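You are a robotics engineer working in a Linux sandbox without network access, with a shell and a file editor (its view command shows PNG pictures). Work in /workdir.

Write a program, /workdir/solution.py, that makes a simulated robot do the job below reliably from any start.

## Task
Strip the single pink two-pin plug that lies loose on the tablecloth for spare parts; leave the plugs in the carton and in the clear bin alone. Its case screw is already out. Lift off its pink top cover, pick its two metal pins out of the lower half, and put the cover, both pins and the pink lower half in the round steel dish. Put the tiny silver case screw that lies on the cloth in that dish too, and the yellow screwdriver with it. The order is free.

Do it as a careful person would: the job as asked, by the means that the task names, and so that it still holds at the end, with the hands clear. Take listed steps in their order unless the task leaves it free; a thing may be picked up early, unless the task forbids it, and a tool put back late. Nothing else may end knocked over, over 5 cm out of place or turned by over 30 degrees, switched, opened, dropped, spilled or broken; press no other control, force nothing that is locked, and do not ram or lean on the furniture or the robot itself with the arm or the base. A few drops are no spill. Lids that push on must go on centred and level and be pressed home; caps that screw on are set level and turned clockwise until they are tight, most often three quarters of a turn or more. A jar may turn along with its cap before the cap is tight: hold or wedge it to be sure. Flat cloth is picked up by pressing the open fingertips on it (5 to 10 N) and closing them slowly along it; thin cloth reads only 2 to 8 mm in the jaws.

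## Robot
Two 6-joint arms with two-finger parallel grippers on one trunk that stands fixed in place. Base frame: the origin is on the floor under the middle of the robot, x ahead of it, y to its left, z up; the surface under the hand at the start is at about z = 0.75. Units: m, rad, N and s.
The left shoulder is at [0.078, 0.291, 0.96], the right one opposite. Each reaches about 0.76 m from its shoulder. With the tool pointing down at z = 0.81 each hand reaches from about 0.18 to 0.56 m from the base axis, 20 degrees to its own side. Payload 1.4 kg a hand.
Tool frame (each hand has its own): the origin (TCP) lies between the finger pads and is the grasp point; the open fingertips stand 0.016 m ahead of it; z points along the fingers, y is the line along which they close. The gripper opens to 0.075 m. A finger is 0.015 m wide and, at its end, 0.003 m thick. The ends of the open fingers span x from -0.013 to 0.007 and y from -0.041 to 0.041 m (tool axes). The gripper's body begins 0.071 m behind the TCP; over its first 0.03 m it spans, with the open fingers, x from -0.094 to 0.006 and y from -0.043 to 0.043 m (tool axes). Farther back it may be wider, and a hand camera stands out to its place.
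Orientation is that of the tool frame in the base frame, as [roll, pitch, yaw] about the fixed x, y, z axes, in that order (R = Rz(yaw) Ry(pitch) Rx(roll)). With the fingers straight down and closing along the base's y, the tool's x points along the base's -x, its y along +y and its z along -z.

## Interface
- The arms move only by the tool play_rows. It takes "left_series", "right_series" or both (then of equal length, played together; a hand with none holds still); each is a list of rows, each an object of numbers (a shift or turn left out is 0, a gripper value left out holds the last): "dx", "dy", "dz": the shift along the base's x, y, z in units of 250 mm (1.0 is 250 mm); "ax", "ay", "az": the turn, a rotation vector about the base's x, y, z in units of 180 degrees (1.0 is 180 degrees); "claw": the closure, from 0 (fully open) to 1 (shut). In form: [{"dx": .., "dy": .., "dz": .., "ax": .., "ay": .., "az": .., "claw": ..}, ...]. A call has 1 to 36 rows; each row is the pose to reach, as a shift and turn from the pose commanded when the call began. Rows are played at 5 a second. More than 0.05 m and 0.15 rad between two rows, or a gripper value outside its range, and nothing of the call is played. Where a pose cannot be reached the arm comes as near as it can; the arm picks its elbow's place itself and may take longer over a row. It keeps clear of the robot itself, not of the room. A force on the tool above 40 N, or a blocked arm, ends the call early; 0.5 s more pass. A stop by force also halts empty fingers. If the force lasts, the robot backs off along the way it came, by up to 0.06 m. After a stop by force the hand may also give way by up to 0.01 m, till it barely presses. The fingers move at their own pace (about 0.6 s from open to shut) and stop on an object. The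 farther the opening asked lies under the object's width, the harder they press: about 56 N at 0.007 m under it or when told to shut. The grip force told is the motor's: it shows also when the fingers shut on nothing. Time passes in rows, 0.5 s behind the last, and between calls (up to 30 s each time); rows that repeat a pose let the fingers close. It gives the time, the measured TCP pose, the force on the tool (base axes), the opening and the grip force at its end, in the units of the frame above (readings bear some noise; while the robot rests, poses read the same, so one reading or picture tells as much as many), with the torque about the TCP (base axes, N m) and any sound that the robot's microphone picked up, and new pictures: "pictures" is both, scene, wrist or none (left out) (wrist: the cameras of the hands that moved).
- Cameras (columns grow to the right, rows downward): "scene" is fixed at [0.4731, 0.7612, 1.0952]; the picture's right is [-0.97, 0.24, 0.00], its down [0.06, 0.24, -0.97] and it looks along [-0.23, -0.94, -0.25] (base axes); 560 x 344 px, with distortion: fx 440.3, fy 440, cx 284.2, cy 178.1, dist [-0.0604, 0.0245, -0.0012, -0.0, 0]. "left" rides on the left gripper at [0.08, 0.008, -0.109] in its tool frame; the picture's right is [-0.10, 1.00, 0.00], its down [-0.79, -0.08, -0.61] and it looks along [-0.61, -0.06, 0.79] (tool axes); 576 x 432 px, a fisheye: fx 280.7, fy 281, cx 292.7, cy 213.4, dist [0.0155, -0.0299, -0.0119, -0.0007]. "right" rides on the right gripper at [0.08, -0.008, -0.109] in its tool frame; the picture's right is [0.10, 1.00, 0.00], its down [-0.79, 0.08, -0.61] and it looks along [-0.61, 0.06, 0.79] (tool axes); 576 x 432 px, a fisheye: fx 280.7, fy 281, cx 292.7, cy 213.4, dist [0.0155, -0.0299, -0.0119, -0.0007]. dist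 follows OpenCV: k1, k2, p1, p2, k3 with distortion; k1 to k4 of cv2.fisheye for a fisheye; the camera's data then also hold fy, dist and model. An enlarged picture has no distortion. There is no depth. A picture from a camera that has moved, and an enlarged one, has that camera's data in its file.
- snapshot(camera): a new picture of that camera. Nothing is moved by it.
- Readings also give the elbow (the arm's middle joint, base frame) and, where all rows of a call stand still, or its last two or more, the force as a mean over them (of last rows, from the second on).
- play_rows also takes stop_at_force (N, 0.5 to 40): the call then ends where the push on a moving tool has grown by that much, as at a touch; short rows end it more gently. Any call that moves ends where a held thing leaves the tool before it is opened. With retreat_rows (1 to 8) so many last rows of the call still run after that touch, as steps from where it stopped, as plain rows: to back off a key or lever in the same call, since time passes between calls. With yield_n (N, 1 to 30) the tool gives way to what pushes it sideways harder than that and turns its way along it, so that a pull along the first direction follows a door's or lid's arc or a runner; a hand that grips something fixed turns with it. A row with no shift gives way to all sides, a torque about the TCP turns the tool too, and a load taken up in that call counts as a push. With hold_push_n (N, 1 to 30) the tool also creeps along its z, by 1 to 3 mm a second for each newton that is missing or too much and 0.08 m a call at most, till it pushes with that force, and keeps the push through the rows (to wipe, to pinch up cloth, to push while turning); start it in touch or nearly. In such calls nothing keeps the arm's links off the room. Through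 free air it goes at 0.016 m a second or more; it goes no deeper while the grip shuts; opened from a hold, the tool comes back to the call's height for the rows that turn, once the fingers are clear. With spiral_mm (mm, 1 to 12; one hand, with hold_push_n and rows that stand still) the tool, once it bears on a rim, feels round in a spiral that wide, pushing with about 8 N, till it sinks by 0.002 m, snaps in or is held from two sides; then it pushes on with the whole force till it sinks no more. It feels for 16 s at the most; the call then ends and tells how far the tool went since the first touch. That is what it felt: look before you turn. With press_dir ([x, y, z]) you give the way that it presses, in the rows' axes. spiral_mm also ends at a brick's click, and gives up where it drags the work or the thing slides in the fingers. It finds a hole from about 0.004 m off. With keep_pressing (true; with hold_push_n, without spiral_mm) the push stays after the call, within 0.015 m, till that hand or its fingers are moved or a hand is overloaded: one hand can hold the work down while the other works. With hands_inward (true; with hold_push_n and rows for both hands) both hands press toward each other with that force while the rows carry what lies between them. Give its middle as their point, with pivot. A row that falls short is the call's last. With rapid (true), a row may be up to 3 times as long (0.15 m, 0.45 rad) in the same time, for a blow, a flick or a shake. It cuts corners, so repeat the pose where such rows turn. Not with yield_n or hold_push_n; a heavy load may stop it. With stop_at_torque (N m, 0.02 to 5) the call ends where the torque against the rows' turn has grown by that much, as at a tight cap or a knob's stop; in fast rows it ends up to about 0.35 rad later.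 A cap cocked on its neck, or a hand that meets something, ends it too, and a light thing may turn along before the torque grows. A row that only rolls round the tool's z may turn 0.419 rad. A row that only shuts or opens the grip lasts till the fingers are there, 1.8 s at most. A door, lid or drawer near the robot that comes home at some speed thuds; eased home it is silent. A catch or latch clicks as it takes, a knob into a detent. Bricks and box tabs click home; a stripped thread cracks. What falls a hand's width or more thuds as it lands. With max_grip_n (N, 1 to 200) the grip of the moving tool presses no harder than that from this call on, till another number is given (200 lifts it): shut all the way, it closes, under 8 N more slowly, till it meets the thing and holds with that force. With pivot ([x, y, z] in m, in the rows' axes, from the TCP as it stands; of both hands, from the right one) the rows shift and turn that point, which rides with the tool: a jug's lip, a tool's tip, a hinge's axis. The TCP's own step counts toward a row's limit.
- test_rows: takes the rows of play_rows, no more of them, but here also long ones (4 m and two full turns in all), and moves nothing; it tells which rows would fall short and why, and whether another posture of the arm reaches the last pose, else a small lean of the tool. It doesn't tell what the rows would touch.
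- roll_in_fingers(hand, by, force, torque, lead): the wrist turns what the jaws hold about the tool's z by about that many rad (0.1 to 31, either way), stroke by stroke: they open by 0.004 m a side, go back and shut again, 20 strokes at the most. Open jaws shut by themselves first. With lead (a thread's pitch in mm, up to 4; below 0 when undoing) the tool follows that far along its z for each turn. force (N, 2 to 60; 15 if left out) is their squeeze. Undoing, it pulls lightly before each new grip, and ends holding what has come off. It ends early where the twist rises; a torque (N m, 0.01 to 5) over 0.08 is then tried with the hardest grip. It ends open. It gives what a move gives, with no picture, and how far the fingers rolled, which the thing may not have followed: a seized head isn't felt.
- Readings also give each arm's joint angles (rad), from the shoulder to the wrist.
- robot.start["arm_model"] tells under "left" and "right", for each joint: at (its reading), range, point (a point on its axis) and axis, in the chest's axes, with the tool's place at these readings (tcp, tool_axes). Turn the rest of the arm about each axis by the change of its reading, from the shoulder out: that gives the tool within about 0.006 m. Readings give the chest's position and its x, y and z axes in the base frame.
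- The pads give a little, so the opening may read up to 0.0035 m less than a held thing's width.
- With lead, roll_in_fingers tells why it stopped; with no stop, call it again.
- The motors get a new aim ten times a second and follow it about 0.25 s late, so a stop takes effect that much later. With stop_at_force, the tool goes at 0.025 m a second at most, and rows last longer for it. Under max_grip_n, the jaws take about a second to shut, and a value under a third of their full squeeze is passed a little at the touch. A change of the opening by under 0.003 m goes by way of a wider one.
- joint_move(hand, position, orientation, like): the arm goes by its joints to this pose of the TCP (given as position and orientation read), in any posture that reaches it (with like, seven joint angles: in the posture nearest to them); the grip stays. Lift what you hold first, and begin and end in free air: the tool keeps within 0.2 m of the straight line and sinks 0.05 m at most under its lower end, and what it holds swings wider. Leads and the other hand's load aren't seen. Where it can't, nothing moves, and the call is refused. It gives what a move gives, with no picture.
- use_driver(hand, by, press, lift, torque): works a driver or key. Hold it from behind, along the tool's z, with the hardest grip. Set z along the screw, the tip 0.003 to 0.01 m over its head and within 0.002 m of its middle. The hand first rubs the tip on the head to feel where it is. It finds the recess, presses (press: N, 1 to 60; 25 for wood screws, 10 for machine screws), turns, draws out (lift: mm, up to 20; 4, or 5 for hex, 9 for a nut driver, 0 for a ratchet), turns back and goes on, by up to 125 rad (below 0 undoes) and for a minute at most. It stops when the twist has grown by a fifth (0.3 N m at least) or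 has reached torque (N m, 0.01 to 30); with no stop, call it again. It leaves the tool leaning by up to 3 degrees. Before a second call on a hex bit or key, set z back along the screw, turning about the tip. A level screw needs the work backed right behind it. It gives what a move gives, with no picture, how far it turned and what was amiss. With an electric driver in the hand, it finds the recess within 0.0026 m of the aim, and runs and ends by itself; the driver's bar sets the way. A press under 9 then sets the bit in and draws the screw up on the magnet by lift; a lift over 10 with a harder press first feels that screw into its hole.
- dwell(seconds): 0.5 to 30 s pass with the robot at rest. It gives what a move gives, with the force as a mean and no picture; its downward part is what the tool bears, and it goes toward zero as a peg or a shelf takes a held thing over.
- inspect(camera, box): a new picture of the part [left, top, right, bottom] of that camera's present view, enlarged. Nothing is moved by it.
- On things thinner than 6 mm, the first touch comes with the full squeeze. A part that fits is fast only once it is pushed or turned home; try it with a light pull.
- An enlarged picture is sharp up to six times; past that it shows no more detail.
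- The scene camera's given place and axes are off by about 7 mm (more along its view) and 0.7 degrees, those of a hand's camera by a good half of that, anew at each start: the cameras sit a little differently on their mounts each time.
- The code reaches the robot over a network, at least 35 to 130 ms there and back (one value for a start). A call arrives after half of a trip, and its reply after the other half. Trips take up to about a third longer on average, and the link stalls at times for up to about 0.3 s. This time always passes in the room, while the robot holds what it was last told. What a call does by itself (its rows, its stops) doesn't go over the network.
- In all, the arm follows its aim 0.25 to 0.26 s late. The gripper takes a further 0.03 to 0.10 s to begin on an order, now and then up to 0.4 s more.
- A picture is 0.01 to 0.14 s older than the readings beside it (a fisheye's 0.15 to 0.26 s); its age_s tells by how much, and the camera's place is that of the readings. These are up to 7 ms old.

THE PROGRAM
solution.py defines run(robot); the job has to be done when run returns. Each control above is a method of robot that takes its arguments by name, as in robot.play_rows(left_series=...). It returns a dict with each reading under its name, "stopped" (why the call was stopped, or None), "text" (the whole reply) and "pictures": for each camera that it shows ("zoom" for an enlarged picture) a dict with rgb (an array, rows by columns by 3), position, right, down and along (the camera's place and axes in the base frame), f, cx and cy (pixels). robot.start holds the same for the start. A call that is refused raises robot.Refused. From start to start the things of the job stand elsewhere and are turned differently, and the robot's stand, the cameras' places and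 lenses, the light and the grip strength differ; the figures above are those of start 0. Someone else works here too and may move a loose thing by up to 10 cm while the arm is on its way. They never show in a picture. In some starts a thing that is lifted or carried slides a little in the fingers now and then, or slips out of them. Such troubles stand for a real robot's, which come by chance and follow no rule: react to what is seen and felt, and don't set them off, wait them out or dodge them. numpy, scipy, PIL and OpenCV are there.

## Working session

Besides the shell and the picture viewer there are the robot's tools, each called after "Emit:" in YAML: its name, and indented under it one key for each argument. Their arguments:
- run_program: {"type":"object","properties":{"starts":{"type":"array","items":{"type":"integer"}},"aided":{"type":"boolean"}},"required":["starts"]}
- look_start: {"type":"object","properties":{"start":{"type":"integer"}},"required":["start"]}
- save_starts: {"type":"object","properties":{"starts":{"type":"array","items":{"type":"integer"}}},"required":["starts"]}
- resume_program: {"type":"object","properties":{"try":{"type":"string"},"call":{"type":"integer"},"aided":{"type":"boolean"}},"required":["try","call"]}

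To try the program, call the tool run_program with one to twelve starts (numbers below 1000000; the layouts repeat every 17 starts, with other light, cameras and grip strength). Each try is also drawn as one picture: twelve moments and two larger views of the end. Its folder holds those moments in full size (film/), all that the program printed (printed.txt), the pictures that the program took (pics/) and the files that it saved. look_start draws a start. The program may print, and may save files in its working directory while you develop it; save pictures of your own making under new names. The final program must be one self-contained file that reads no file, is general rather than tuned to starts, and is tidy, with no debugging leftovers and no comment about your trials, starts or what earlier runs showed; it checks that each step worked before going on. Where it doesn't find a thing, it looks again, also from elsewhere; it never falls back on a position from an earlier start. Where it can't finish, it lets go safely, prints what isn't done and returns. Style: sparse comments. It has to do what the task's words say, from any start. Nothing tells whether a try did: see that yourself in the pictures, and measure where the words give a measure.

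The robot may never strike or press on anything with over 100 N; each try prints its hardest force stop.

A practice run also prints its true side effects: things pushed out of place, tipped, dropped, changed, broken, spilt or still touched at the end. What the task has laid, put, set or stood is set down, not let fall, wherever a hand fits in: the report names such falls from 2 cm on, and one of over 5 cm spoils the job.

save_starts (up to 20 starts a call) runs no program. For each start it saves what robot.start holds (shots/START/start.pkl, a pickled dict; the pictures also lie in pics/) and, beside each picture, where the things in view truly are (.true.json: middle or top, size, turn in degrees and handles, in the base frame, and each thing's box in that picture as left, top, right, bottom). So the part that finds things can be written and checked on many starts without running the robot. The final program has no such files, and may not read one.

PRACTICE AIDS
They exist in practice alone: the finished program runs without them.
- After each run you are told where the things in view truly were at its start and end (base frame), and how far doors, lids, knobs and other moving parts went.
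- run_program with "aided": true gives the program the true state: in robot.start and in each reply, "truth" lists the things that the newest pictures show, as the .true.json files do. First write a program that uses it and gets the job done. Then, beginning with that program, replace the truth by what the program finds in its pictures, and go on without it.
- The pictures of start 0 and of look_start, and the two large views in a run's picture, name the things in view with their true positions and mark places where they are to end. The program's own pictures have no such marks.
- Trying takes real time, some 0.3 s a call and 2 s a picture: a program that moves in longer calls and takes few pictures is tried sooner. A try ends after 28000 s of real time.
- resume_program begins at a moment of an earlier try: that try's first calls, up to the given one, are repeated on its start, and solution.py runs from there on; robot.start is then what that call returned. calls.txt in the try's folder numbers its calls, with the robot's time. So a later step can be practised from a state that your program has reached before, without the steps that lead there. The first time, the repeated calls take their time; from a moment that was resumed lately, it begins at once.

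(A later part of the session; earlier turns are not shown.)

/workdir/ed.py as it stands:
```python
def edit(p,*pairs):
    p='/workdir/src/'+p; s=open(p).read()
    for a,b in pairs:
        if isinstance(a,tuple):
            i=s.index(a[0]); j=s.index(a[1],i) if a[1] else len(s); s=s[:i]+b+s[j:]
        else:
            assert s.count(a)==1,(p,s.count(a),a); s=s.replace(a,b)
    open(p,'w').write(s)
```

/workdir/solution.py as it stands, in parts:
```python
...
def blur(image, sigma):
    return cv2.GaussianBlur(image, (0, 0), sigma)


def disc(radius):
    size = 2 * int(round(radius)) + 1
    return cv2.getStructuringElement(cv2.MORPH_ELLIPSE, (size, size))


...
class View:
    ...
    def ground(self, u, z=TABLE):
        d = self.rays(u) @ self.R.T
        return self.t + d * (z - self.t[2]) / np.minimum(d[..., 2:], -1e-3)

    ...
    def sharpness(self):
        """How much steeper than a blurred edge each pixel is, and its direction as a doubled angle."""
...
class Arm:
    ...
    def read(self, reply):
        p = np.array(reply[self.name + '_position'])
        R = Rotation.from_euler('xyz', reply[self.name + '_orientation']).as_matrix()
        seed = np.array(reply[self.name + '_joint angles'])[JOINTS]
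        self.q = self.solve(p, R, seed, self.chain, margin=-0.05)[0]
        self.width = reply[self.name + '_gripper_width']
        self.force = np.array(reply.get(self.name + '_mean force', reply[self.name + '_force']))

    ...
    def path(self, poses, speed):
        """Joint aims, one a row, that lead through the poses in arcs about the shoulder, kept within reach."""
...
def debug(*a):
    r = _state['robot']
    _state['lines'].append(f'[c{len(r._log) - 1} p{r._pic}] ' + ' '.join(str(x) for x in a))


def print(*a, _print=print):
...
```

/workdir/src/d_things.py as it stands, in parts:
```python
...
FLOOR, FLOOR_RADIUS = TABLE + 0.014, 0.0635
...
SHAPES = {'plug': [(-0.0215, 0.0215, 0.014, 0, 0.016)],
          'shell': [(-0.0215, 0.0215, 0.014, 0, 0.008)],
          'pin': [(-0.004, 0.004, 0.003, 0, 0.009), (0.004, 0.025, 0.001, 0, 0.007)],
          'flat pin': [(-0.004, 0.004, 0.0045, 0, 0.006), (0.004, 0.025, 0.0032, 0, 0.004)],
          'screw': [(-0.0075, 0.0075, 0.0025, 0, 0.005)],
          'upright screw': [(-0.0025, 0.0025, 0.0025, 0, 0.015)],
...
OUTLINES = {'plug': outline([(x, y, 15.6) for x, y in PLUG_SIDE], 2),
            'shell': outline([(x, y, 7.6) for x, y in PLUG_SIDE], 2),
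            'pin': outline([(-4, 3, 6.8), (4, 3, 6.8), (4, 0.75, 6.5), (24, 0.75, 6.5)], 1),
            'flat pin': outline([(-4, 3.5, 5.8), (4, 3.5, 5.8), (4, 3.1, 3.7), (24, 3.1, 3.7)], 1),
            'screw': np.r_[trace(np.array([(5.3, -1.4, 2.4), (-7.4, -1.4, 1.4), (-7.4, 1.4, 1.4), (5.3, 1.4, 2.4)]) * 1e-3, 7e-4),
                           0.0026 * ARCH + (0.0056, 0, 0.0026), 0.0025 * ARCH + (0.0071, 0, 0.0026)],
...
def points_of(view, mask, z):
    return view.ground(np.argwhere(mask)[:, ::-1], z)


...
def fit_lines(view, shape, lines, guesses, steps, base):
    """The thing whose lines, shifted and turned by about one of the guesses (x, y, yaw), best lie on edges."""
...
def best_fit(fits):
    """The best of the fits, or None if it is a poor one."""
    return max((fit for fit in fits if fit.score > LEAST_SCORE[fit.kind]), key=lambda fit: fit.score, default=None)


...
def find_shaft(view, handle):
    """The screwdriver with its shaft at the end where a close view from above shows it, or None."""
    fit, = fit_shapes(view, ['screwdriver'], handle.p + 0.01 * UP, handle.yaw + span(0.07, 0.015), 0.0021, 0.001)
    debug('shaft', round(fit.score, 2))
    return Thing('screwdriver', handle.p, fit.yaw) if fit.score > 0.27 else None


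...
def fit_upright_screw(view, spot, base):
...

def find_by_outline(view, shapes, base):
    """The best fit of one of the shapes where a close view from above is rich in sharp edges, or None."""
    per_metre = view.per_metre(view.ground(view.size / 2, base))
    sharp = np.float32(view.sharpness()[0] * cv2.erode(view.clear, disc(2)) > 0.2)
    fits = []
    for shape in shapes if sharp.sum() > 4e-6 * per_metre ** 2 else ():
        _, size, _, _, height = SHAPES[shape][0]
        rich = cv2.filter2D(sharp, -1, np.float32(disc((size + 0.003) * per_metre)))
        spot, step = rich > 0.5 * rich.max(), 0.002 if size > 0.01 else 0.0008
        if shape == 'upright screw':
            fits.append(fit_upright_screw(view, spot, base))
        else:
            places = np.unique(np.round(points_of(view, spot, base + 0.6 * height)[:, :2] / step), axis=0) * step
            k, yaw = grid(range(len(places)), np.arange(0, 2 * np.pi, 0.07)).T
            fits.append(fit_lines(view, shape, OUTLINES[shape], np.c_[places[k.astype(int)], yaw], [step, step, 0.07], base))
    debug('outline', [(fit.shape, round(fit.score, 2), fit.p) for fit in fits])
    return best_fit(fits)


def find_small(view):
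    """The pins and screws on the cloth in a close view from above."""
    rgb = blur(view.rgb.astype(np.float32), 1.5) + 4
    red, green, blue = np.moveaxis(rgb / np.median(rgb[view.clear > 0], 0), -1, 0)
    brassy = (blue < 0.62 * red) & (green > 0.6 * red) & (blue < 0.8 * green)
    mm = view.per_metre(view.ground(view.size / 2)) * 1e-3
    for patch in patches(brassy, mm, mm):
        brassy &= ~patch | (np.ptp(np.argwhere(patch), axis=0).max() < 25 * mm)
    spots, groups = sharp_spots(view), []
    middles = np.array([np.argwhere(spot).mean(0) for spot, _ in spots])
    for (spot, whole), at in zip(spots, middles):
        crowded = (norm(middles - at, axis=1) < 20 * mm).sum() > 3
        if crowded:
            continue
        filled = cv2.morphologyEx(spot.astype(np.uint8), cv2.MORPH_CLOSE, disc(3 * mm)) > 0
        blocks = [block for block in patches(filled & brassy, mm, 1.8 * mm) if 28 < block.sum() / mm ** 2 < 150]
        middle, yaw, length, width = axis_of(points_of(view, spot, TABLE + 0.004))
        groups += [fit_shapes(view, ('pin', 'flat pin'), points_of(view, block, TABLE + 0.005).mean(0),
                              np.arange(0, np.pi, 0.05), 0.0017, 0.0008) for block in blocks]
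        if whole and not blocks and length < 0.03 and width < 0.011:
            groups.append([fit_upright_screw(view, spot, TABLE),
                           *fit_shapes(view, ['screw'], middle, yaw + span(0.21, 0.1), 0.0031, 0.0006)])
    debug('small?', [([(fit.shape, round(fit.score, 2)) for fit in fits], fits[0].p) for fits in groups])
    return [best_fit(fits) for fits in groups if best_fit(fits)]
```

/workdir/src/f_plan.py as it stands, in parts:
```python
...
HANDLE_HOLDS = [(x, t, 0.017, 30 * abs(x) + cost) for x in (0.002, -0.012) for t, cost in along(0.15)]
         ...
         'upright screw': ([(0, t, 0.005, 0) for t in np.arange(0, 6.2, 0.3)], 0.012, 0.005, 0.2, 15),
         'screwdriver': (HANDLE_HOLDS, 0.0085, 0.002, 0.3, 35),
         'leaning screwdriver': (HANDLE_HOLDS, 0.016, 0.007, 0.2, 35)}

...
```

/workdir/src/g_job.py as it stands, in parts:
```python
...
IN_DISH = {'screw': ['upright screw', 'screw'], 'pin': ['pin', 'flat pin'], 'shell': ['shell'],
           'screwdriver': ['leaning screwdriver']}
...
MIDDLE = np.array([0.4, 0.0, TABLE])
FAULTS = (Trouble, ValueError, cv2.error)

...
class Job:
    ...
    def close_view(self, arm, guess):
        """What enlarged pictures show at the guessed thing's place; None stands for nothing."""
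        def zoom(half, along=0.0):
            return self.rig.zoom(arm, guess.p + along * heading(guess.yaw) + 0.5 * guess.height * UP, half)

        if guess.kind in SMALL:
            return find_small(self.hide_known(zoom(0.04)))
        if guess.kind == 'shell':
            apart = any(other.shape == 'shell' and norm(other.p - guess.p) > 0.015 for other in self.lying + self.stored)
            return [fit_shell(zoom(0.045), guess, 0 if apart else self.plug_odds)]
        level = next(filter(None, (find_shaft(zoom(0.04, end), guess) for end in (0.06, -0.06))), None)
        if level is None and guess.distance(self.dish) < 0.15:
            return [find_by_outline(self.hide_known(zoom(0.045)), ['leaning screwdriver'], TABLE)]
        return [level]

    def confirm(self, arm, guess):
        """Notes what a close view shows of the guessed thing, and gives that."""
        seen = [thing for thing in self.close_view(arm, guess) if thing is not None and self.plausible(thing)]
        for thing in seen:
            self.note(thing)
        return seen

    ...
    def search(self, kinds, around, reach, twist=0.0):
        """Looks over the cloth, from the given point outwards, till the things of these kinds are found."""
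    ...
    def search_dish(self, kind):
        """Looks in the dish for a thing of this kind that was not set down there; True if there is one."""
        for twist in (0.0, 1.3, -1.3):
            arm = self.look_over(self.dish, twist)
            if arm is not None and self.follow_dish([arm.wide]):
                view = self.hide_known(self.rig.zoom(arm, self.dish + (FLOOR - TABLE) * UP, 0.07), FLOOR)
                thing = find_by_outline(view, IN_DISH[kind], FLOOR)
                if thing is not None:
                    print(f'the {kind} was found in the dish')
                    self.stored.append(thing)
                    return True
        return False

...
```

View /tmp/pv.png

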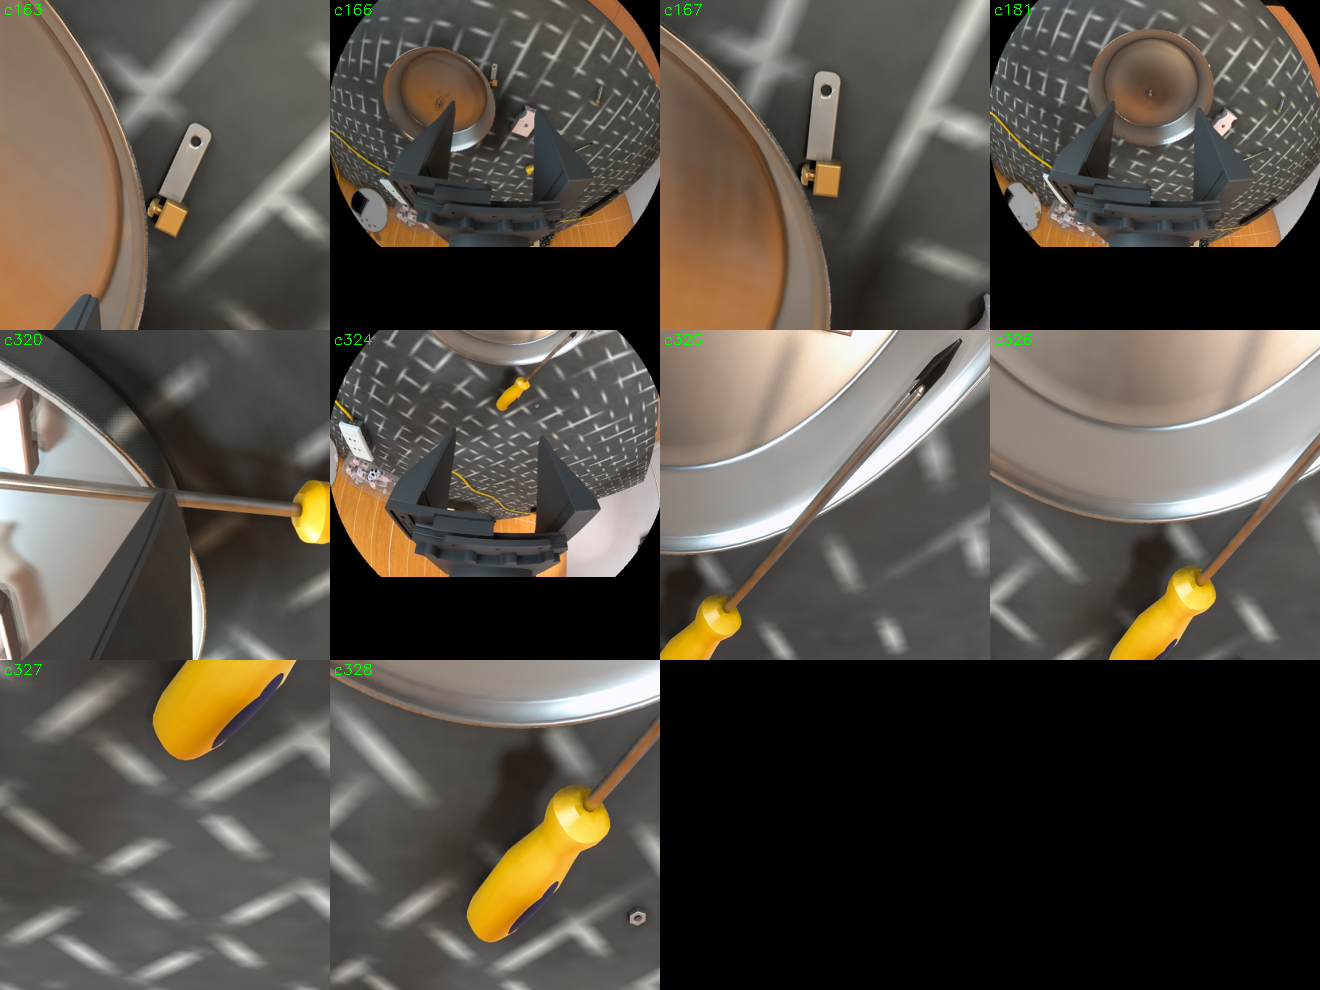

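```bash
cd /workdir
cat > /tmp/e.py <<'E'
import sys; sys.path.insert(0,'/workdir')
from ed import edit
edit('f_plan.py',
("""         'screwdriver': (HANDLE_HOLDS, 0.0085, 0.002, 0.3, 35),
         'leaning screwdriver': (HANDLE_HOLDS, 0.016, 0.007, 0.2, 35)}""","""         'screwdriver': (HANDLE_HOLDS, 0.0085, 0.002, 0.3, 35)}"""))
edit('g_job.py',
(("        level = next(filter(None","    def confirm("),
"""        return [find_shaft(zoom(0.04, 0.06), guess) or find_shaft(zoom(0.04, -0.06), guess)]

"""),
("find_by_outline(view, IN_DISH[kind], FLOOR)","find_in_dish(view, IN_DISH[kind])"),
("FAULTS = (Trouble, ValueError, cv2.error)","FAULTS = (Trouble, ValueError, IndexError, cv2.error)"))
edit('d_things.py',
(("def find_by_outline(view, shapes, base):","def find_small("),
'''def find_in_dish(view, shapes):
    """The best fit of one of the shapes, or None. The steel mirrors colours, so only sharp edges count here."""
    per_metre = view.per_metre(view.ground(view.size / 2, FLOOR))
    sharp = np.float32(view.sharpness()[0] * cv2.erode(view.clear, disc(2)) > 0.2)
    if sharp.sum() < 4e-6 * per_metre ** 2:
        return None
    fits = []
    for shape in shapes:
        _, size, _, _, height = SHAPES[shape][0]
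        rich = cv2.filter2D(sharp, -1, np.float32(disc((size + 0.003) * per_metre)))
        spot, step = rich > 0.5 * rich.max(), 0.002 if size > 0.01 else 0.0008
        if shape == 'upright screw':
            fits.append(fit_upright_screw(view, spot, FLOOR))
        else:
            places = np.unique(np.round(points_of(view, spot, FLOOR + 0.6 * height)[:, :2] / step), axis=0) * step
            guesses = np.array([(x, y, yaw) for x, y in places for yaw in np.arange(0, 2 * np.pi, 0.07)])
            fits.append(fit_lines(view, shape, OUTLINES[shape], guesses, [step, step, 0.07], FLOOR))
    debug('outline', [(fit.shape, round(fit.score, 2), fit.p) for fit in fits])
    return best_fit(fits)


'''),
("""    rgb = blur(view.rgb.astype(np.float32), 1.5) + 4
    red, green, blue = np.moveaxis(rgb / np.median(rgb[view.clear > 0], 0), -1, 0)
""","""    if not view.clear.any():
        return []
    rgb = blur(view.rgb.astype(np.float32), 1.5) + 4
    red, green, blue = np.moveaxis(rgb / np.median(rgb[view.clear > 0], 0), -1, 0)
"""))
E
python3 /tmp/e.py && cat > final.py <<'E'
"""src/*.py without the development hooks -> solution.py"""
import ast,glob,re,builtins
text=''.join(open(f).read().rstrip('\n')+'\n\n\n' for f in sorted(glob.glob('/workdir/src/[a-z]_*.py'))).rstrip('\n')+'\n'
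drop=set()
for n in ast.walk(ast.parse(text)):
    call=isinstance(n,ast.Expr) and isinstance(n.value,ast.Call) and getattr(n.value.func,'id','') in('debug','dev_look')
    if call or isinstance(n,ast.Assign) and getattr(n.targets[0],'id','').startswith('debug'): drop|=set(range(n.lineno,n.end_lineno+1))
text='\n'.join(l for i,l in enumerate(text.split('\n'),1) if i not in drop)
assert not re.search('debug|dev_|DEV_',text)
tree=ast.parse(text); open('/workdir/solution.py','w').write(text)
names=[n for n in ast.walk(tree) if isinstance(n,ast.Name)]
loaded={n.id for n in names if isinstance(n.ctx,ast.Load)}|{n.attr for n in ast.walk(tree) if isinstance(n,ast.Attribute) and isinstance(n.ctx,ast.Load)}
defined={n.id for n in names if isinstance(n.ctx,ast.Store)}|{n.name for n in ast.walk(tree) if isinstance(n,(ast.FunctionDef,ast.ClassDef))}|{n.attr for n in ast.walk(tree) if isinstance(n,ast.Attribute) and isinstance(n.ctx,ast.Store)}
print('unused:',defined-loaded-{'_','run','__init__'})
args={n.arg for n in ast.walk(tree) if isinstance(n,ast.arg)}|{n.name for n in ast.walk(tree) if isinstance(n,ast.ExceptHandler)}|{(a.asname or a.name) for n in ast.walk(tree) if isinstance(n,(ast.Import,ast.ImportFrom)) for a in n.names}
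print('undefined:',{n.id for n in names}-defined-args-set(dir(builtins)))
for f in ast.walk(tree):
    if isinstance(f,ast.FunctionDef):
        N=[n for n in ast.walk(f) if isinstance(n,ast.Name)]
        u=({n.id for n in N if isinstance(n.ctx,ast.Store)}|{a.arg for a in f.args.args})-{n.id for n in N if isinstance(n.ctx,ast.Load)}-{'_'}
        if u: print('unused in',f.name,u)
L=text.split('\n'); print(len(L),'lines')
for i,l in enumerate(L,1):
    if len(l)>120: print(i,len(l),l)
E
python3 final.py
```

```text
unused: {'force'}
undefined: set()
unused in place_view {'self'}
unused in rise {'self'}
unused in attempt {'self'}
1697 lines
644 130             'screw': np.r_[trace(np.array([(5.3, -1.4, 2.4), (-7.4, -1.4, 1.4), (-7.4, 1.4, 1.4), (5.3, 1.4, 2.4)]) * 1e-3, 7e-4),
661 121         boxes = [grid(np.linspace(a, b, int((b - a) / step) + 2), np.linspace(-w, w, int(2 * w / step) + 2), (low, high))
799 123         if 0.052 < length < 0.08 and 0.014 < width < 0.03 and patch.sum() > 680 and inner[patch].all() and allowed(middle):
819 123             if spot.sum() > 4 * mm * mm and standing_out[spot].any() and np.ptp(np.argwhere(spot), axis=0).max() < 70 * mm]
1000 122         return self.call('inspect', camera=arm.name, box=np.int32(np.r_[u - size, u + size]).tolist())['pictures']['zoom']
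1079 123          'flat pin': ([(0, t, 0.009, cost) for t, cost in along(0.25)] + across(0.0105, 0.029, 12), 0.003, 0.001, 0.1, 20),
1145 123     choice, pitch, roll, gap = grid(range(len(holds)), np.arange(-0.3, 0.71, 0.1), span(lean + 0.01, 0.1), (0.016, 0.01)).T
1157 122             cost[same] += penalty * (touch_height(heights, hand_points(size), p[same], R[same]) > p[same, 2] - margin / 2)
1191 126         cost = np.interp(fall, (0, 0.015, 0.035), (0, 5, 25), right=np.inf) + np.minimum((lowest[1] - lowest[0]) / 0.005, 1.5)
1195 125         order = np.argsort(cost + (x[:, 2] / 2.2) ** 2 + 40 * np.maximum(arm.radius(p) - 0.49 - 0.23 * lean, 0) ** 0.5)[:400]
1202 126         x = np.r_[elite, np.repeat(elite, 100, 0) + spread * random.normal(size=(1000, 5)) * [0.006, 0.006, 0.15, 0.06, 0.04]]
1216 125 ROUNDS = [(['screw', 'pin', 'shell'], [(0.15, 0.0), (0.3, 1.0)]), (list(SEATS), [(0.38, -1.0)]), (list(SEATS), [(0.2, 0.5)])]
1340 121             apart = any(other.shape == 'shell' and norm(other.p - guess.p) > 0.015 for other in self.lying + self.stored)
1393 121                 done |= self.scan(arm, cells, kinds) if self.unseen(kinds) & SMALL else well_seen(arm.wide, cells, 0.035)
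```

```bash
cd /workdir && python3 final.py && wc -l solution.py && ls && ls src && cat final.py
```

```text
unused: {'force'}
undefined: set()
unused in place_view {'self'}
unused in rise {'self'}
unused in attempt {'self'}
1697 lines
644 130             'screw': np.r_[trace(np.array([(5.3, -1.4, 2.4), (-7.4, -1.4, 1.4), (-7.4, 1.4, 1.4), (5.3, 1.4, 2.4)]) * 1e-3, 7e-4),
661 121         boxes = [grid(np.linspace(a, b, int((b - a) / step) + 2), np.linspace(-w, w, int(2 * w / step) + 2), (low, high))
799 123         if 0.052 < length < 0.08 and 0.014 < width < 0.03 and patch.sum() > 680 and inner[patch].all() and allowed(middle):
819 123             if spot.sum() > 4 * mm * mm and standing_out[spot].any() and np.ptp(np.argwhere(spot), axis=0).max() < 70 * mm]
1000 122         return self.call('inspect', camera=arm.name, box=np.int32(np.r_[u - size, u + size]).tolist())['pictures']['zoom']
1079 123          'flat pin': ([(0, t, 0.009, cost) for t, cost in along(0.25)] + across(0.0105, 0.029, 12), 0.003, 0.001, 0.1, 20),
1145 123     choice, pitch, roll, gap = grid(range(len(holds)), np.arange(-0.3, 0.71, 0.1), span(lean + 0.01, 0.1), (0.016, 0.01)).T
1157 122             cost[same] += penalty * (touch_height(heights, hand_points(size), p[same], R[same]) > p[same, 2] - margin / 2)
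1191 126         cost = np.interp(fall, (0, 0.015, 0.035), (0, 5, 25), right=np.inf) + np.minimum((lowest[1] - lowest[0]) / 0.005, 1.5)
1195 125         order = np.argsort(cost + (x[:, 2] / 2.2) ** 2 + 40 * np.maximum(arm.radius(p) - 0.49 - 0.23 * lean, 0) ** 0.5)[:400]
1202 126         x = np.r_[elite, np.repeat(elite, 100, 0) + spread * random.normal(size=(1000, 5)) * [0.006, 0.006, 0.15, 0.06, 0.04]]
1216 125 ROUNDS = [(['screw', 'pin', 'shell'], [(0.15, 0.0), (0.3, 1.0)]), (list(SEATS), [(0.38, -1.0)]), (list(SEATS), [(0.2, 0.5)])]
1340 121             apart = any(other.shape == 'shell' and norm(other.p - guess.p) > 0.015 for other in self.lying + self.stored)
1393 121                 done |= self.scan(arm, cells, kinds) if self.unseen(kinds) & SMALL else well_seen(arm.wide, cells, 0.035)
1696 solution.py
__pycache__
an1.py
an2.py
an3.py
ba.py
build.sh
dry.py
ds.py
e1.py
e10.py
e11.py
e12.py
e13.py
e2.py
e3.py
e4.py
e5.py
e5c.py
e6.py
e7.py
e8.py
e9.py
ed.py
events.py
exp.py
exp_core.py
exp_data.py
exp_self.py
exp_sys.py
exp_touch.py
final.py
fit.py
geo.py
good_020.py
kin.py
leads.py
lg.py
mont.py
moves.py
pics
pins.py
placed.py
pv.py
reach.py
replay.py
rp.py
runs
shots
sim.pkl
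slam.py
slides.py
solution.py
src
src_020
src_022
start0
t1.py
t10.py
t11.py
t12.py
t2.py
t3.py
t4.py
t5.py
t6.py
t7.py
t8.py
t9.py
a_geometry.py
b_arm.py
c_cloth.py
d_things.py
dev_rec.py
e_rig.py
f_plan.py
g_job.py
"""src/*.py without the development hooks -> solution.py"""
import ast,glob,re,builtins
text=''.join(open(f).read().rstrip('\n')+'\n\n\n' for f in sorted(glob.glob('/workdir/src/[a-z]_*.py'))).rstrip('\n')+'\n'
drop=set()
for n in ast.walk(ast.parse(text)):
    call=isinstance(n,ast.Expr) and isinstance(n.value,ast.Call) and getattr(n.value.func,'id','') in('debug','dev_look')
    if call or isinstance(n,ast.Assign) and getattr(n.targets[0],'id','').startswith('debug'): drop|=set(range(n.lineno,n.end_lineno+1))
text='\n'.join(l for i,l in enumerate(text.split('\n'),1) if i not in drop)
assert not re.search('debug|dev_|DEV_',text)
tree=ast.parse(text); open('/workdir/solution.py','w').write(text)
names=[n for n in ast.walk(tree) if isinstance(n,ast.Name)]
loaded={n.id for n in names if isinstance(n.ctx,ast.Load)}|{n.attr for n in ast.walk(tree) if isinstance(n,ast.Attribute) and isinstance(n.ctx,ast.Load)}
defined={n.id for n in names if isinstance(n.ctx,ast.Store)}|{n.name for n in ast.walk(tree) if isinstance(n,(ast.FunctionDef,ast.ClassDef))}|{n.attr for n in ast.walk(tree) if isinstance(n,ast.Attribute) and isinstance(n.ctx,ast.Store)}
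print('unused:',defined-loaded-{'_','run','__init__'})
args={n.arg for n in ast.walk(tree) if isinstance(n,ast.arg)}|{n.name for n in ast.walk(tree) if isinstance(n,ast.ExceptHandler)}|{(a.asname or a.name) for n in ast.walk(tree) if isinstance(n,(ast.Import,ast.ImportFrom)) for a in n.names}
print('undefined:',{n.id for n in names}-defined-args-set(dir(builtins)))
for f in ast.walk(tree):
    if isinstance(f,ast.FunctionDef):
        N=[n for n in ast.walk(f) if isinstance(n,ast.Name)]
        u=({n.id for n in N if isinstance(n.ctx,ast.Store)}|{a.arg for a in f.args.args})-{n.id for n in N if isinstance(n.ctx,ast.Load)}-{'_'}
        if u: print('unused in',f.name,u)
L=text.split('\n'); print(len(L),'lines')
for i,l in enumerate(L,1):
    if len(l)>120: print(i,len(l),l)
```

```bash
cd /workdir && sed -n 1,420p solution.py
```

```text
"""Strips the loose plug and puts its parts, its screw and the screwdriver in the steel dish.

The arms' readings are only roughly true, so every hand picture is located on a map of the
tablecloth's pattern. Things and fingertips are measured in that map's frame.
"""
import copy

import cv2
import numpy as np
from scipy.optimize import least_squares, minimize
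from scipy.spatial.transform import Rotation

TABLE = 0.75
UP = np.array([0.0, 0.0, 1.0])
norm = np.linalg.norm


class Trouble(Exception):
    """A step did not work."""


def turn(vector):
    return Rotation.from_rotvec(vector).as_matrix()


def turn_between(a, b):
    """The rotation vector that takes the axes a to the axes b."""
    return Rotation.from_matrix(b @ np.swapaxes(a, -1, -2)).as_rotvec()


def apply(R, v):
    return (R @ np.asarray(v)[..., None])[..., 0]


def wrap(angle):
    return (angle + np.pi) % (2 * np.pi) - np.pi


def heading(yaw):
    return np.stack([np.cos(yaw), np.sin(yaw), np.zeros_like(yaw)], -1)


def attitude(yaw, pitch=0.0, roll=0.0):
    """Tool axes with the fingers down; a positive pitch leans the fingertips out along the yaw."""
    angles = np.stack(np.broadcast_arrays(yaw, -np.asarray(pitch), roll), -1)
    return Rotation.from_euler('ZYX', angles).as_matrix() * [-1, 1, -1]


def angles_of(R):
    return Rotation.from_matrix(R * [-1, 1, -1]).as_euler('ZYX') * [1, -1, 1]


def blur(image, sigma):
    return cv2.GaussianBlur(image, (0, 0), sigma)


def disc(radius):
    size = 2 * int(round(radius)) + 1
    return cv2.getStructuringElement(cv2.MORPH_ELLIPSE, (size, size))


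def sample(image, u, mode=cv2.INTER_LINEAR):
    """The image's values at the pixels u; 0 outside it."""
    flat = np.clip(np.reshape(u, (-1, 2)), -9, 9999).astype(np.float32)
    rows = np.resize(flat, (len(flat) // 1024 + 1, 1024, 2))
    values = cv2.remap(image, rows, None, mode).reshape(-1, *image.shape[2:])
    return values[:len(flat)].reshape(np.shape(u)[:-1] + image.shape[2:])


def grid(*axes):
    return np.stack(np.meshgrid(*axes, indexing='ij'), -1).reshape(-1, len(axes))


def span(half, step):
    return np.arange(-int(half / step), int(half / step) + 1) * step


def trace(corners, step):
    """A line through the corners, cut into short pieces, each given by its two ends."""
    corners = np.asarray(corners, float)
    runs = [np.linspace(a, b, int(norm(b - a) / step) + 2) for a, b in zip(corners, corners[1:])]
    return np.concatenate([np.stack([run[:-1], run[1:]], 1) for run in runs])


def best_of(score, guesses, steps, soft, keep=4):
    """Climbs score(parameters, softness) from the best few guesses; gives the top and its parameters."""
    first = np.concatenate([score(part, soft) for part in np.array_split(guesses, len(guesses) // 1500 + 1)])
    around, tops = grid(*[(0, -1, 1)] * len(steps)) * steps, []
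    for _ in range(keep):
        x = guesses[np.argmax(first)]
        first[(np.abs(guesses - x) < 2.5 * np.asarray(steps)).all(1)] = -np.inf
        for size, softness in ((0.5, soft), (0.25, soft / 2), (0.12, 1), (0.05, 1)):
            for _ in range(6):
                values = score(x + size * around, softness)
                x = x + size * around[np.argmax(values)]
                if np.argmax(values) == 0:
                    break
        tops.append((values.max(), x))
    return max(tops, key=lambda top: top[0])


class View:
    """A picture with its camera's place t and axes R."""

    def __init__(self, picture):
        self.rgb = np.asarray(picture['rgb'])
        self.focal = np.array([picture['f'], picture.get('fy', picture['f'])])
        self.centre = np.array([picture['cx'], picture['cy']])
        self.size = np.array(self.rgb.shape[1::-1])
        self.dist = np.array(picture['dist']) if picture.get('model') == 'fisheye' else None
        axes = np.stack([picture['right'], picture['down'], picture['along']], 1)
        self.R = Rotation.from_matrix(axes).as_matrix()
        self.t = np.array(picture['position'], float)
        self.clear = np.ones(self.rgb.shape[:2], np.uint8)
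        self.cache = {}

    def bent(self, angle):
        a2, k = angle * angle, self.dist
        return angle * (1 + a2 * (k[0] + a2 * (k[1] + a2 * (k[2] + a2 * k[3]))))

    def pixels(self, d):
        """Pixels of points given in the camera's axes."""
        if self.dist is None:
            return self.centre + self.focal * d[..., :2] / np.maximum(d[..., 2:], 1e-3)
        r = np.hypot(d[..., 0], d[..., 1]) + 1e-12
        angle = np.arctan2(r, d[..., 2])
        scale = np.where(angle < 1.3, self.bent(angle), 3.0) / r
        return self.centre + self.focal * d[..., :2] * scale[..., None]

    def rays(self, u):
        a = (np.asarray(u, float) - self.centre) / self.focal
        r = norm(a, axis=-1, keepdims=True) + 1e-12
        angle = np.arctan(r) if self.dist is None else r
        for _ in range(0 if self.dist is None else 10):
            angle = np.minimum(angle + r - self.bent(angle), 1.35)
        return np.concatenate([a / r * np.sin(angle), np.cos(angle)], -1)

    def project(self, points):
        return self.pixels((np.asarray(points) - self.t) @ self.R)

    def ground(self, u, z=TABLE):
        d = self.rays(u) @ self.R.T
        return self.t + d * (z - self.t[2]) / np.minimum(d[..., 2:], -1e-3)

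    def sees(self, points, margin=0):
        u = self.project(np.reshape(points, (-1, 3)))
        inside = ((u >= margin) & (u < self.size - 1 - margin)).all(1)
        return inside & (sample(self.clear, u, cv2.INTER_NEAREST) > 0)

    def covered(self, points):
        """The part of the picture that the hull of the points covers."""
        d = (points - self.t) @ self.R
        u = np.round(self.pixels(d[d[:, 2] > 0.3 * norm(d, axis=1)])).astype(np.int32)
        return cv2.fillConvexPoly(0 * self.clear, cv2.convexHull(u), 1) if len(u) else 0 * self.clear

    def hide(self, points):
        self.clear &= 1 - self.covered(points)

    def per_metre(self, point):
        """Pixels to a metre of level ground at the point."""
        u = self.project(point + np.array([(0, 0, 0), (1e-3, 0, 0), (0, 1e-3, 0)]))
        return 1e3 * np.sqrt(abs(np.linalg.det(u[1:] - u[0])))

    def slope(self, points):
        """The tangent of the angle between the upright and the line of sight to the points."""
        return norm((points - self.t)[..., :2], axis=-1) / (self.t[2] - TABLE)

    def from_above(self, middle, half, per_metre):
        """The square about the middle as it would look with the camera turned straight down."""
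        view, size = copy.copy(self), int(2 * half * per_metre)
        view.R, view.dist, view.cache, view.size = np.diag([1.0, -1, -1]), None, {}, np.array([size, size])
        view.focal = np.full(2, (self.t[2] - middle[2]) * per_metre)
        view.centre = size / 2 - (middle - self.t)[:2] * [1, -1] * per_metre
        offsets = (np.dstack(np.meshgrid(range(size), range(size))) - size / 2) * [1, -1] / per_metre
        u = self.project(middle + np.dstack([offsets, np.zeros((size, size))]))
        view.rgb = sample(self.rgb, np.clip(u, 0, self.size - 1), cv2.INTER_CUBIC)
        view.clear = sample(self.clear, u, cv2.INTER_NEAREST)
        return view

    def sharpness(self):
        """How much steeper than a blurred edge each pixel is, and its direction as a doubled angle."""
        if 'sharpness' not in self.cache:
            light = np.sqrt(self.rgb.astype(np.float32) + 8)
            fine, broad = (np.stack([cv2.Sobel(blur(light, sigma), -1, *d) / 8 for d in ((1, 0), (0, 1))])
                           for sigma in (0.8, 2.2))
            steep, (gx, gy) = np.sqrt((fine * fine).sum((0, 3))) + 1e-6, fine
            direction = np.dstack([(gx * gx - gy * gy).sum(2), (2 * gx * gy).sum(2)]) / steep[..., None] ** 2
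            self.cache['sharpness'] = np.maximum(steep - 1.1 * np.sqrt((broad * broad).sum((0, 3))), 0), direction
        return self.cache['sharpness']

    def edge_match(self, u, soft):
        """For pieces of line, given by their ends' pixels: how well each lies along a sharp edge."""
        if soft not in self.cache:
            sharp, direction = self.sharpness()
            self.cache[soft] = blur(direction * (self.clear * sharp / (sharp + 0.08))[..., None], 0.8 * soft)
        dx, dy = np.moveaxis(u[..., 1, :] - u[..., 0, :], -1, 0)
        edge = sample(self.cache[soft], (u[..., 0, :] + u[..., 1, :]) / 2)
        return (edge[..., 0] * (dy * dy - dx * dx) - edge[..., 1] * 2 * dx * dy) / (dx * dx + dy * dy + 1e-9)


JOINTS = [0, 1, 3, 4, 5, 6]
FULL_OPEN = 0.075
TIP = np.array([-0.001, 0.0, 0.016])
# Error model: joint offsets, sag per N m, turn and shift of the shoulder and of the camera's mount.
ERROR_MEAN = np.r_[0, 0.012, 0, 0, 0, 0, 0, 0.0005, 0.0005, 0.008, 0.04, 0,
                   0, -0.018, 0, 0, 0, 0, np.zeros(6)]
ERROR_SPREAD = np.r_[0.02, 0.01, 0.01, 0.05, 0.02, 0.05, 1e-6, 0.001, 0.001, 0.01, 0.015, 1e-6,
                     0.01, 0.01, 0.01, 0.002, 0.002, 0.003, [0.008] * 3, [0.005] * 3]
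LINK_MASS = np.array([0, 1.3, 1.0, 0.45, 0.4, 0.6])
# A finger's height above its end, front, back and thickness; and its outline as the hand's camera sees it.
FINGER = np.array([(0, 5.5, -5, 3), (13.5, 7, -17.5, 5), (25, 8.5, -25, 7), (48, 11, -42, 18),
                   (64, 11, -90, 26), (87, 11, -90, 26)]) * 1e-3
FINGER_EDGES = trace(np.array([(-24.6, 0, -26.3), (-17.2, 0, -14.8), (-4.8, 0, -1.3), (5.5, 0, -1.3),
                               (5.5, 2.9, -0.5), (8.5, 4.8, -25.3)]) * 1e-3, 0.001)


class Arm:
    """One arm's kinematics. Its poses are those of the point midway between the fingertips' ends."""

    def __init__(self, start, name):
        self.name, self.side = name, 1 if name == 'left' else -1
        model, chest = start['arm_model'][name], np.array(start['chest axes']).T
        self.zero = np.array(model['at'])[JOINTS]
        self.limits = np.array(model['range'])[JOINTS].T
        self.points = np.array(model['point'])[JOINTS] @ chest.T + start['chest position']
        self.axes = np.array(model['axis'])[JOINTS] @ chest.T
        self.axes /= norm(self.axes, axis=1, keepdims=True)
        self.tcp = chest @ model['tcp'] + start['chest position']
        self.tool = Rotation.from_matrix(chest @ np.array(model['tool_axes']).T).as_matrix()
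        self.shoulder = self.points[0]
        self.errors = ERROR_MEAN.copy()
        self.drift = np.eye(3), np.zeros(3)
        self.sightings = []
        self.read(start)
        self.aim = self.q.copy()
        self.opening, self.least_room = FULL_OPEN, 0.25
        self.measured = self.astray = False
        self.wide = self.load = None
        p, R = self.chain(self.q)[:2]
        view = View(start['pictures'][name])
        self.mount = R.T @ view.R, R.T @ (view.t - p)
        self.tip_in_camera = self.mount[0].T @ (TIP - self.mount[1])

    def read(self, reply):
        p = np.array(reply[self.name + '_position'])
        R = Rotation.from_euler('xyz', reply[self.name + '_orientation']).as_matrix()
        seed = np.array(reply[self.name + '_joint angles'])[JOINTS]
        self.q = self.solve(p, R, seed, self.chain, margin=-0.05)[0]
        self.width = reply[self.name + '_gripper_width']
        self.force = np.array(reply.get(self.name + '_mean force', reply[self.name + '_force']))

    def chain(self, q):
        """The tool's pose as the motors reckon it, and the joints' points and axes."""
        R, t = np.broadcast_to(np.eye(3), q.shape[:-1] + (3, 3)), 0.0
        points, axes = [], []
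        for i, (point, axis) in enumerate(zip(self.points, self.axes)):
            points.append(R @ point + t)
            axes.append(R @ axis)
            R = R @ turn((q[..., i, None] - self.zero[i]) * axis)
            t = points[-1] - R @ point
        return R @ self.tcp + t, R @ self.tool, np.stack(points, -2), np.stack(axes, -2)

    def gravity(self, q):
        _, R, points, axes = self.chain(q)
        ends = np.concatenate([points[..., 1:, :], points[..., 5:, :] + 0.08 * R[..., None, :, 2]], -2)
        lever = (points + ends)[..., None, :, :] / 2 - points[..., :, None, :]
        moment = (np.triu(np.ones((6, 6)))[..., None] * LINK_MASS[:, None] * lever).sum(-2)
        return (np.cross(moment, -9.81 * UP) * axes).sum(-1)

    def modelled_camera(self, q, e):
        p, R, points, axes = self.chain(q + e[:6] + e[6:12] * self.gravity(q))
        lean = turn(e[12:15])
        p, R = self.shoulder + e[15:18] + (p - self.shoulder) @ lean.T, lean @ R
        return p + R @ (self.mount[1] + e[21:24]), R @ self.mount[0] @ turn(e[18:21]), points, axes

    def camera(self, q):
        t, R, points, axes = self.modelled_camera(q, self.errors)
        return t + self.drift[1], self.drift[0] @ R, points, axes

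    def tip(self, q):
        t, R, points, axes = self.camera(q)
        return t + R @ self.tip_in_camera, R @ self.mount[0].T, points, axes

    @property
    def pose(self):
        return self.tip(self.q)[:2]

    @property
    def holding(self):
        return self.opening == 0 and self.width > 0.0013

    @staticmethod
    def jacobian(p, points, axes):
        return np.swapaxes(np.concatenate([np.cross(axes, p[..., None, :] - points), axes], -1), -1, -2)

    def solve(self, p, R, q, forward, margin):
        for _ in range(16):
            at, axes_at, points, axes = forward(q)
            error = np.concatenate([p - at, 0.3 * turn_between(axes_at, R)], -1)
            if np.abs(error).max() < 1e-5:
                break
            J = self.jacobian(at, points, axes) * np.r_[1, 1, 1, 0.3, 0.3, 0.3][:, None]
            Jt = np.swapaxes(J, -1, -2)
            step = np.linalg.solve(Jt @ J + 1e-5 * np.eye(6), Jt @ error[..., None])[..., 0]
            step /= np.maximum(1, np.abs(step).max(-1, keepdims=True) / 0.4)
            q = np.clip(q + step, self.limits[0] + margin, self.limits[1] - margin)
        return q, np.abs(error).max(-1) < 3e-4

    def bearing(self, p):
        return np.arctan2(p[..., 1] - self.shoulder[1], p[..., 0] - self.shoulder[0])

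    def radius(self, p):
        return norm(np.asarray(p)[..., :2] - self.shoulder[:2], axis=-1)

    def reach(self, p, R):
        """Joint angles for these fingertip poses, and the room left there: 1 is ample, under 0 is out of reach."""
        bearing = self.bearing(p)
        twist = wrap(angles_of(R)[..., 0] - bearing)
        seed = np.stack(np.broadcast_arrays(bearing * self.axes[0, 2], 0.8, 1.3, 1.0, 1.57,
                                            twist * self.axes[5, 2] / abs(self.axes[5, 2])), -1)
        q, ok = self.solve(p, R, seed, self.tip, margin=0.02)
        wrist = self.chain(q)[2][..., 3, :]
        trunk = np.interp(np.abs(wrist[..., 1]), (0.1, 0.15, 0.2, 0.25), (0.26, 0.235, 0.235, 0.1))
        to_limits = np.minimum(q - self.limits[0], self.limits[1] - q).min(-1)
        room = np.min([(wrist[..., 0] - trunk) / 0.04, (q[..., 2] - 0.3) / 0.5, (2.6 - q[..., 2]) / 0.3,
                       (self.radius(p) - 0.15) / 0.06, (q[..., 3] - 0.1) / 0.1, (to_limits - 0.02) / 0.16], 0)
        return q, np.where(ok, np.minimum(room, 1), -1)

    def misfit(self, e, gauge=lambda t, R: (t, R)):
        """How far the error model e is from where the camera was seen to be, and from the usual."""
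        q, t, R = (np.array(x) for x in zip(*self.sightings))
        t, R = gauge(t, R)
        t0, R0 = self.modelled_camera(q, e)[:2]
        return np.r_[(t - t0).ravel() / 0.0005, turn_between(R0, R).ravel() / 0.002,
                     (e - ERROR_MEAN) / ERROR_SPREAD]

    def learn(self, view):
        self.sightings = self.sightings[:8] + self.sightings[8:][-25:] + [(self.q, view.t, view.R)]
        self.errors = least_squares(self.misfit, self.errors, x_scale=ERROR_SPREAD, loss='soft_l1',
                                    f_scale=2, max_nfev=5).x
        t, R = self.modelled_camera(self.q, self.errors)[:2]
        self.drift = view.R @ R.T, view.t - t

    def path(self, poses, speed):
        """Joint aims, one a row, that lead through the poses in arcs about the shoulder, kept within reach."""
        def polar(p, R):
            yaw, pitch, roll = angles_of(R)
            return np.r_[self.radius(p), self.bearing(p), p[2], wrap(yaw - self.bearing(p)), pitch, roll]

        at, stations = polar(*self.pose), []
        for pose in poses:
            to = polar(*pose)
            d = to - at
            n = int(max(norm(d[:3] * [1, max(at[0], to[0]), 1]) / speed,
                        norm([d[1] + d[3], d[4], d[5]]) / min(0.11, 5 * speed))) + 1
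            stations.extend(at + d * np.arange(1, n + 1)[:, None] / n)
            at = to
        aims = [self.aim]
        for r, bearing, z, twist, pitch, roll in stations:
            for detours in (np.zeros(1), span(0.1, 0.003)):
                p = self.shoulder * [1, 1, 0] + (r + detours)[:, None] * heading(bearing) + z * UP
                q, room = self.reach(p, np.tile(attitude(twist + bearing, pitch, roll), (len(p), 1, 1)))
                if room.max() > 0.1:
                    break
            q = q[np.argmin(np.abs(detours) + 0.05 * (room <= 0.1) + 0.1 * (room < 0))]
            (p0, p1), (R0, R1) = self.chain(np.array([aims[-1], q]))[:2]
            if norm(p1 - p0) > 0.2:
                raise Trouble(f'the {self.name} arm cannot go there')
            n = int(max(norm(p1 - p0) / 0.046, norm(turn_between(R0, R1)) / 0.135)) + 1
            aims.extend(np.linspace(aims[-1], q, n + 1)[1:])
        return aims[1:]

    def lead(self):
        """How far the commanded place lies from where the tool has got to."""
        return self.chain(self.aim)[0] - self.chain(self.q)[0]

    def shifted_aim(self, shift):
        p, R = self.chain(self.aim)[:2]
        return self.solve(p + shift, R, self.aim, self.chain, margin=0.005)[0]

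    def rows(self, aims, opening):
        p0, R0 = self.chain(self.aim)[:2]
        p, R = self.chain(np.array(aims))[:2]
        values = np.c_[(p - p0) / 0.25, turn_between(R0, R) / np.pi]
        rows = [dict(zip(('dx', 'dy', 'dz', 'ax', 'ay', 'az'), map(float, v))) for v in values]
        return [dict(row, claw=float(1 - opening / FULL_OPEN)) for row in rows]

    def measure_fingers(self, views):
        """Finds the open fingertips in enlarged pictures of each, which shows how the camera sits."""
        ahead = self.tip_in_camera / norm(self.tip_in_camera)
        lines = [(FINGER_EDGES + [0, FULL_OPEN / 2, 0]) * [1, s, 1] @ self.mount[0] for s in (-1, 1)]

        def tips(x):
            return self.tip_in_camera + x[..., :3] * [1, 1, 0] + x[..., 2:3] * ahead

        def score(x, soft):
            spin = turn(-x[:, 3:] * ahead)[:, None]
            return np.mean([view.edge_match(view.pixels(line @ spin + tips(x)[:, None, None]), soft).mean(1)
                            for view, line in zip(views, lines)], 0)

        guesses = grid(span(0.014, 0.0008), span(0.014, 0.0008), span(0.016, 0.003), [0.0])
        top, x = best_of(score, guesses, [0.0008, 0.0008, 0.003, 0.01], 5)
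        if top > 0.25:
            self.tip_in_camera, self.measured = tips(x), True


def finger_points(heights, side, opening):
    """Points on a finger at these heights above its end, in the fingertip frame."""
    front, back, thick = (np.interp(heights, FINGER[:, 0], column) for column in FINGER[:, 1:].T)
    return np.concatenate([np.c_[x, side * (opening / 2 + y), -np.asarray(heights)]
                           for x in (front, (front + back) / 2, back) for y in (0 * thick, thick)])


def hand_points(opening):
    heights = np.r_[np.arange(0, 0.048, 0.004), 0.055, 0.064]
    body = grid((0.008, -0.04, -0.094), (-0.045, 0, 0.045), [-0.087])
    camera = grid((0.055, 0.1), (-0.03, 0.03), [-0.105])
    return np.r_[finger_points(heights, -1, opening), finger_points(heights, 1, opening), body, camera]
```

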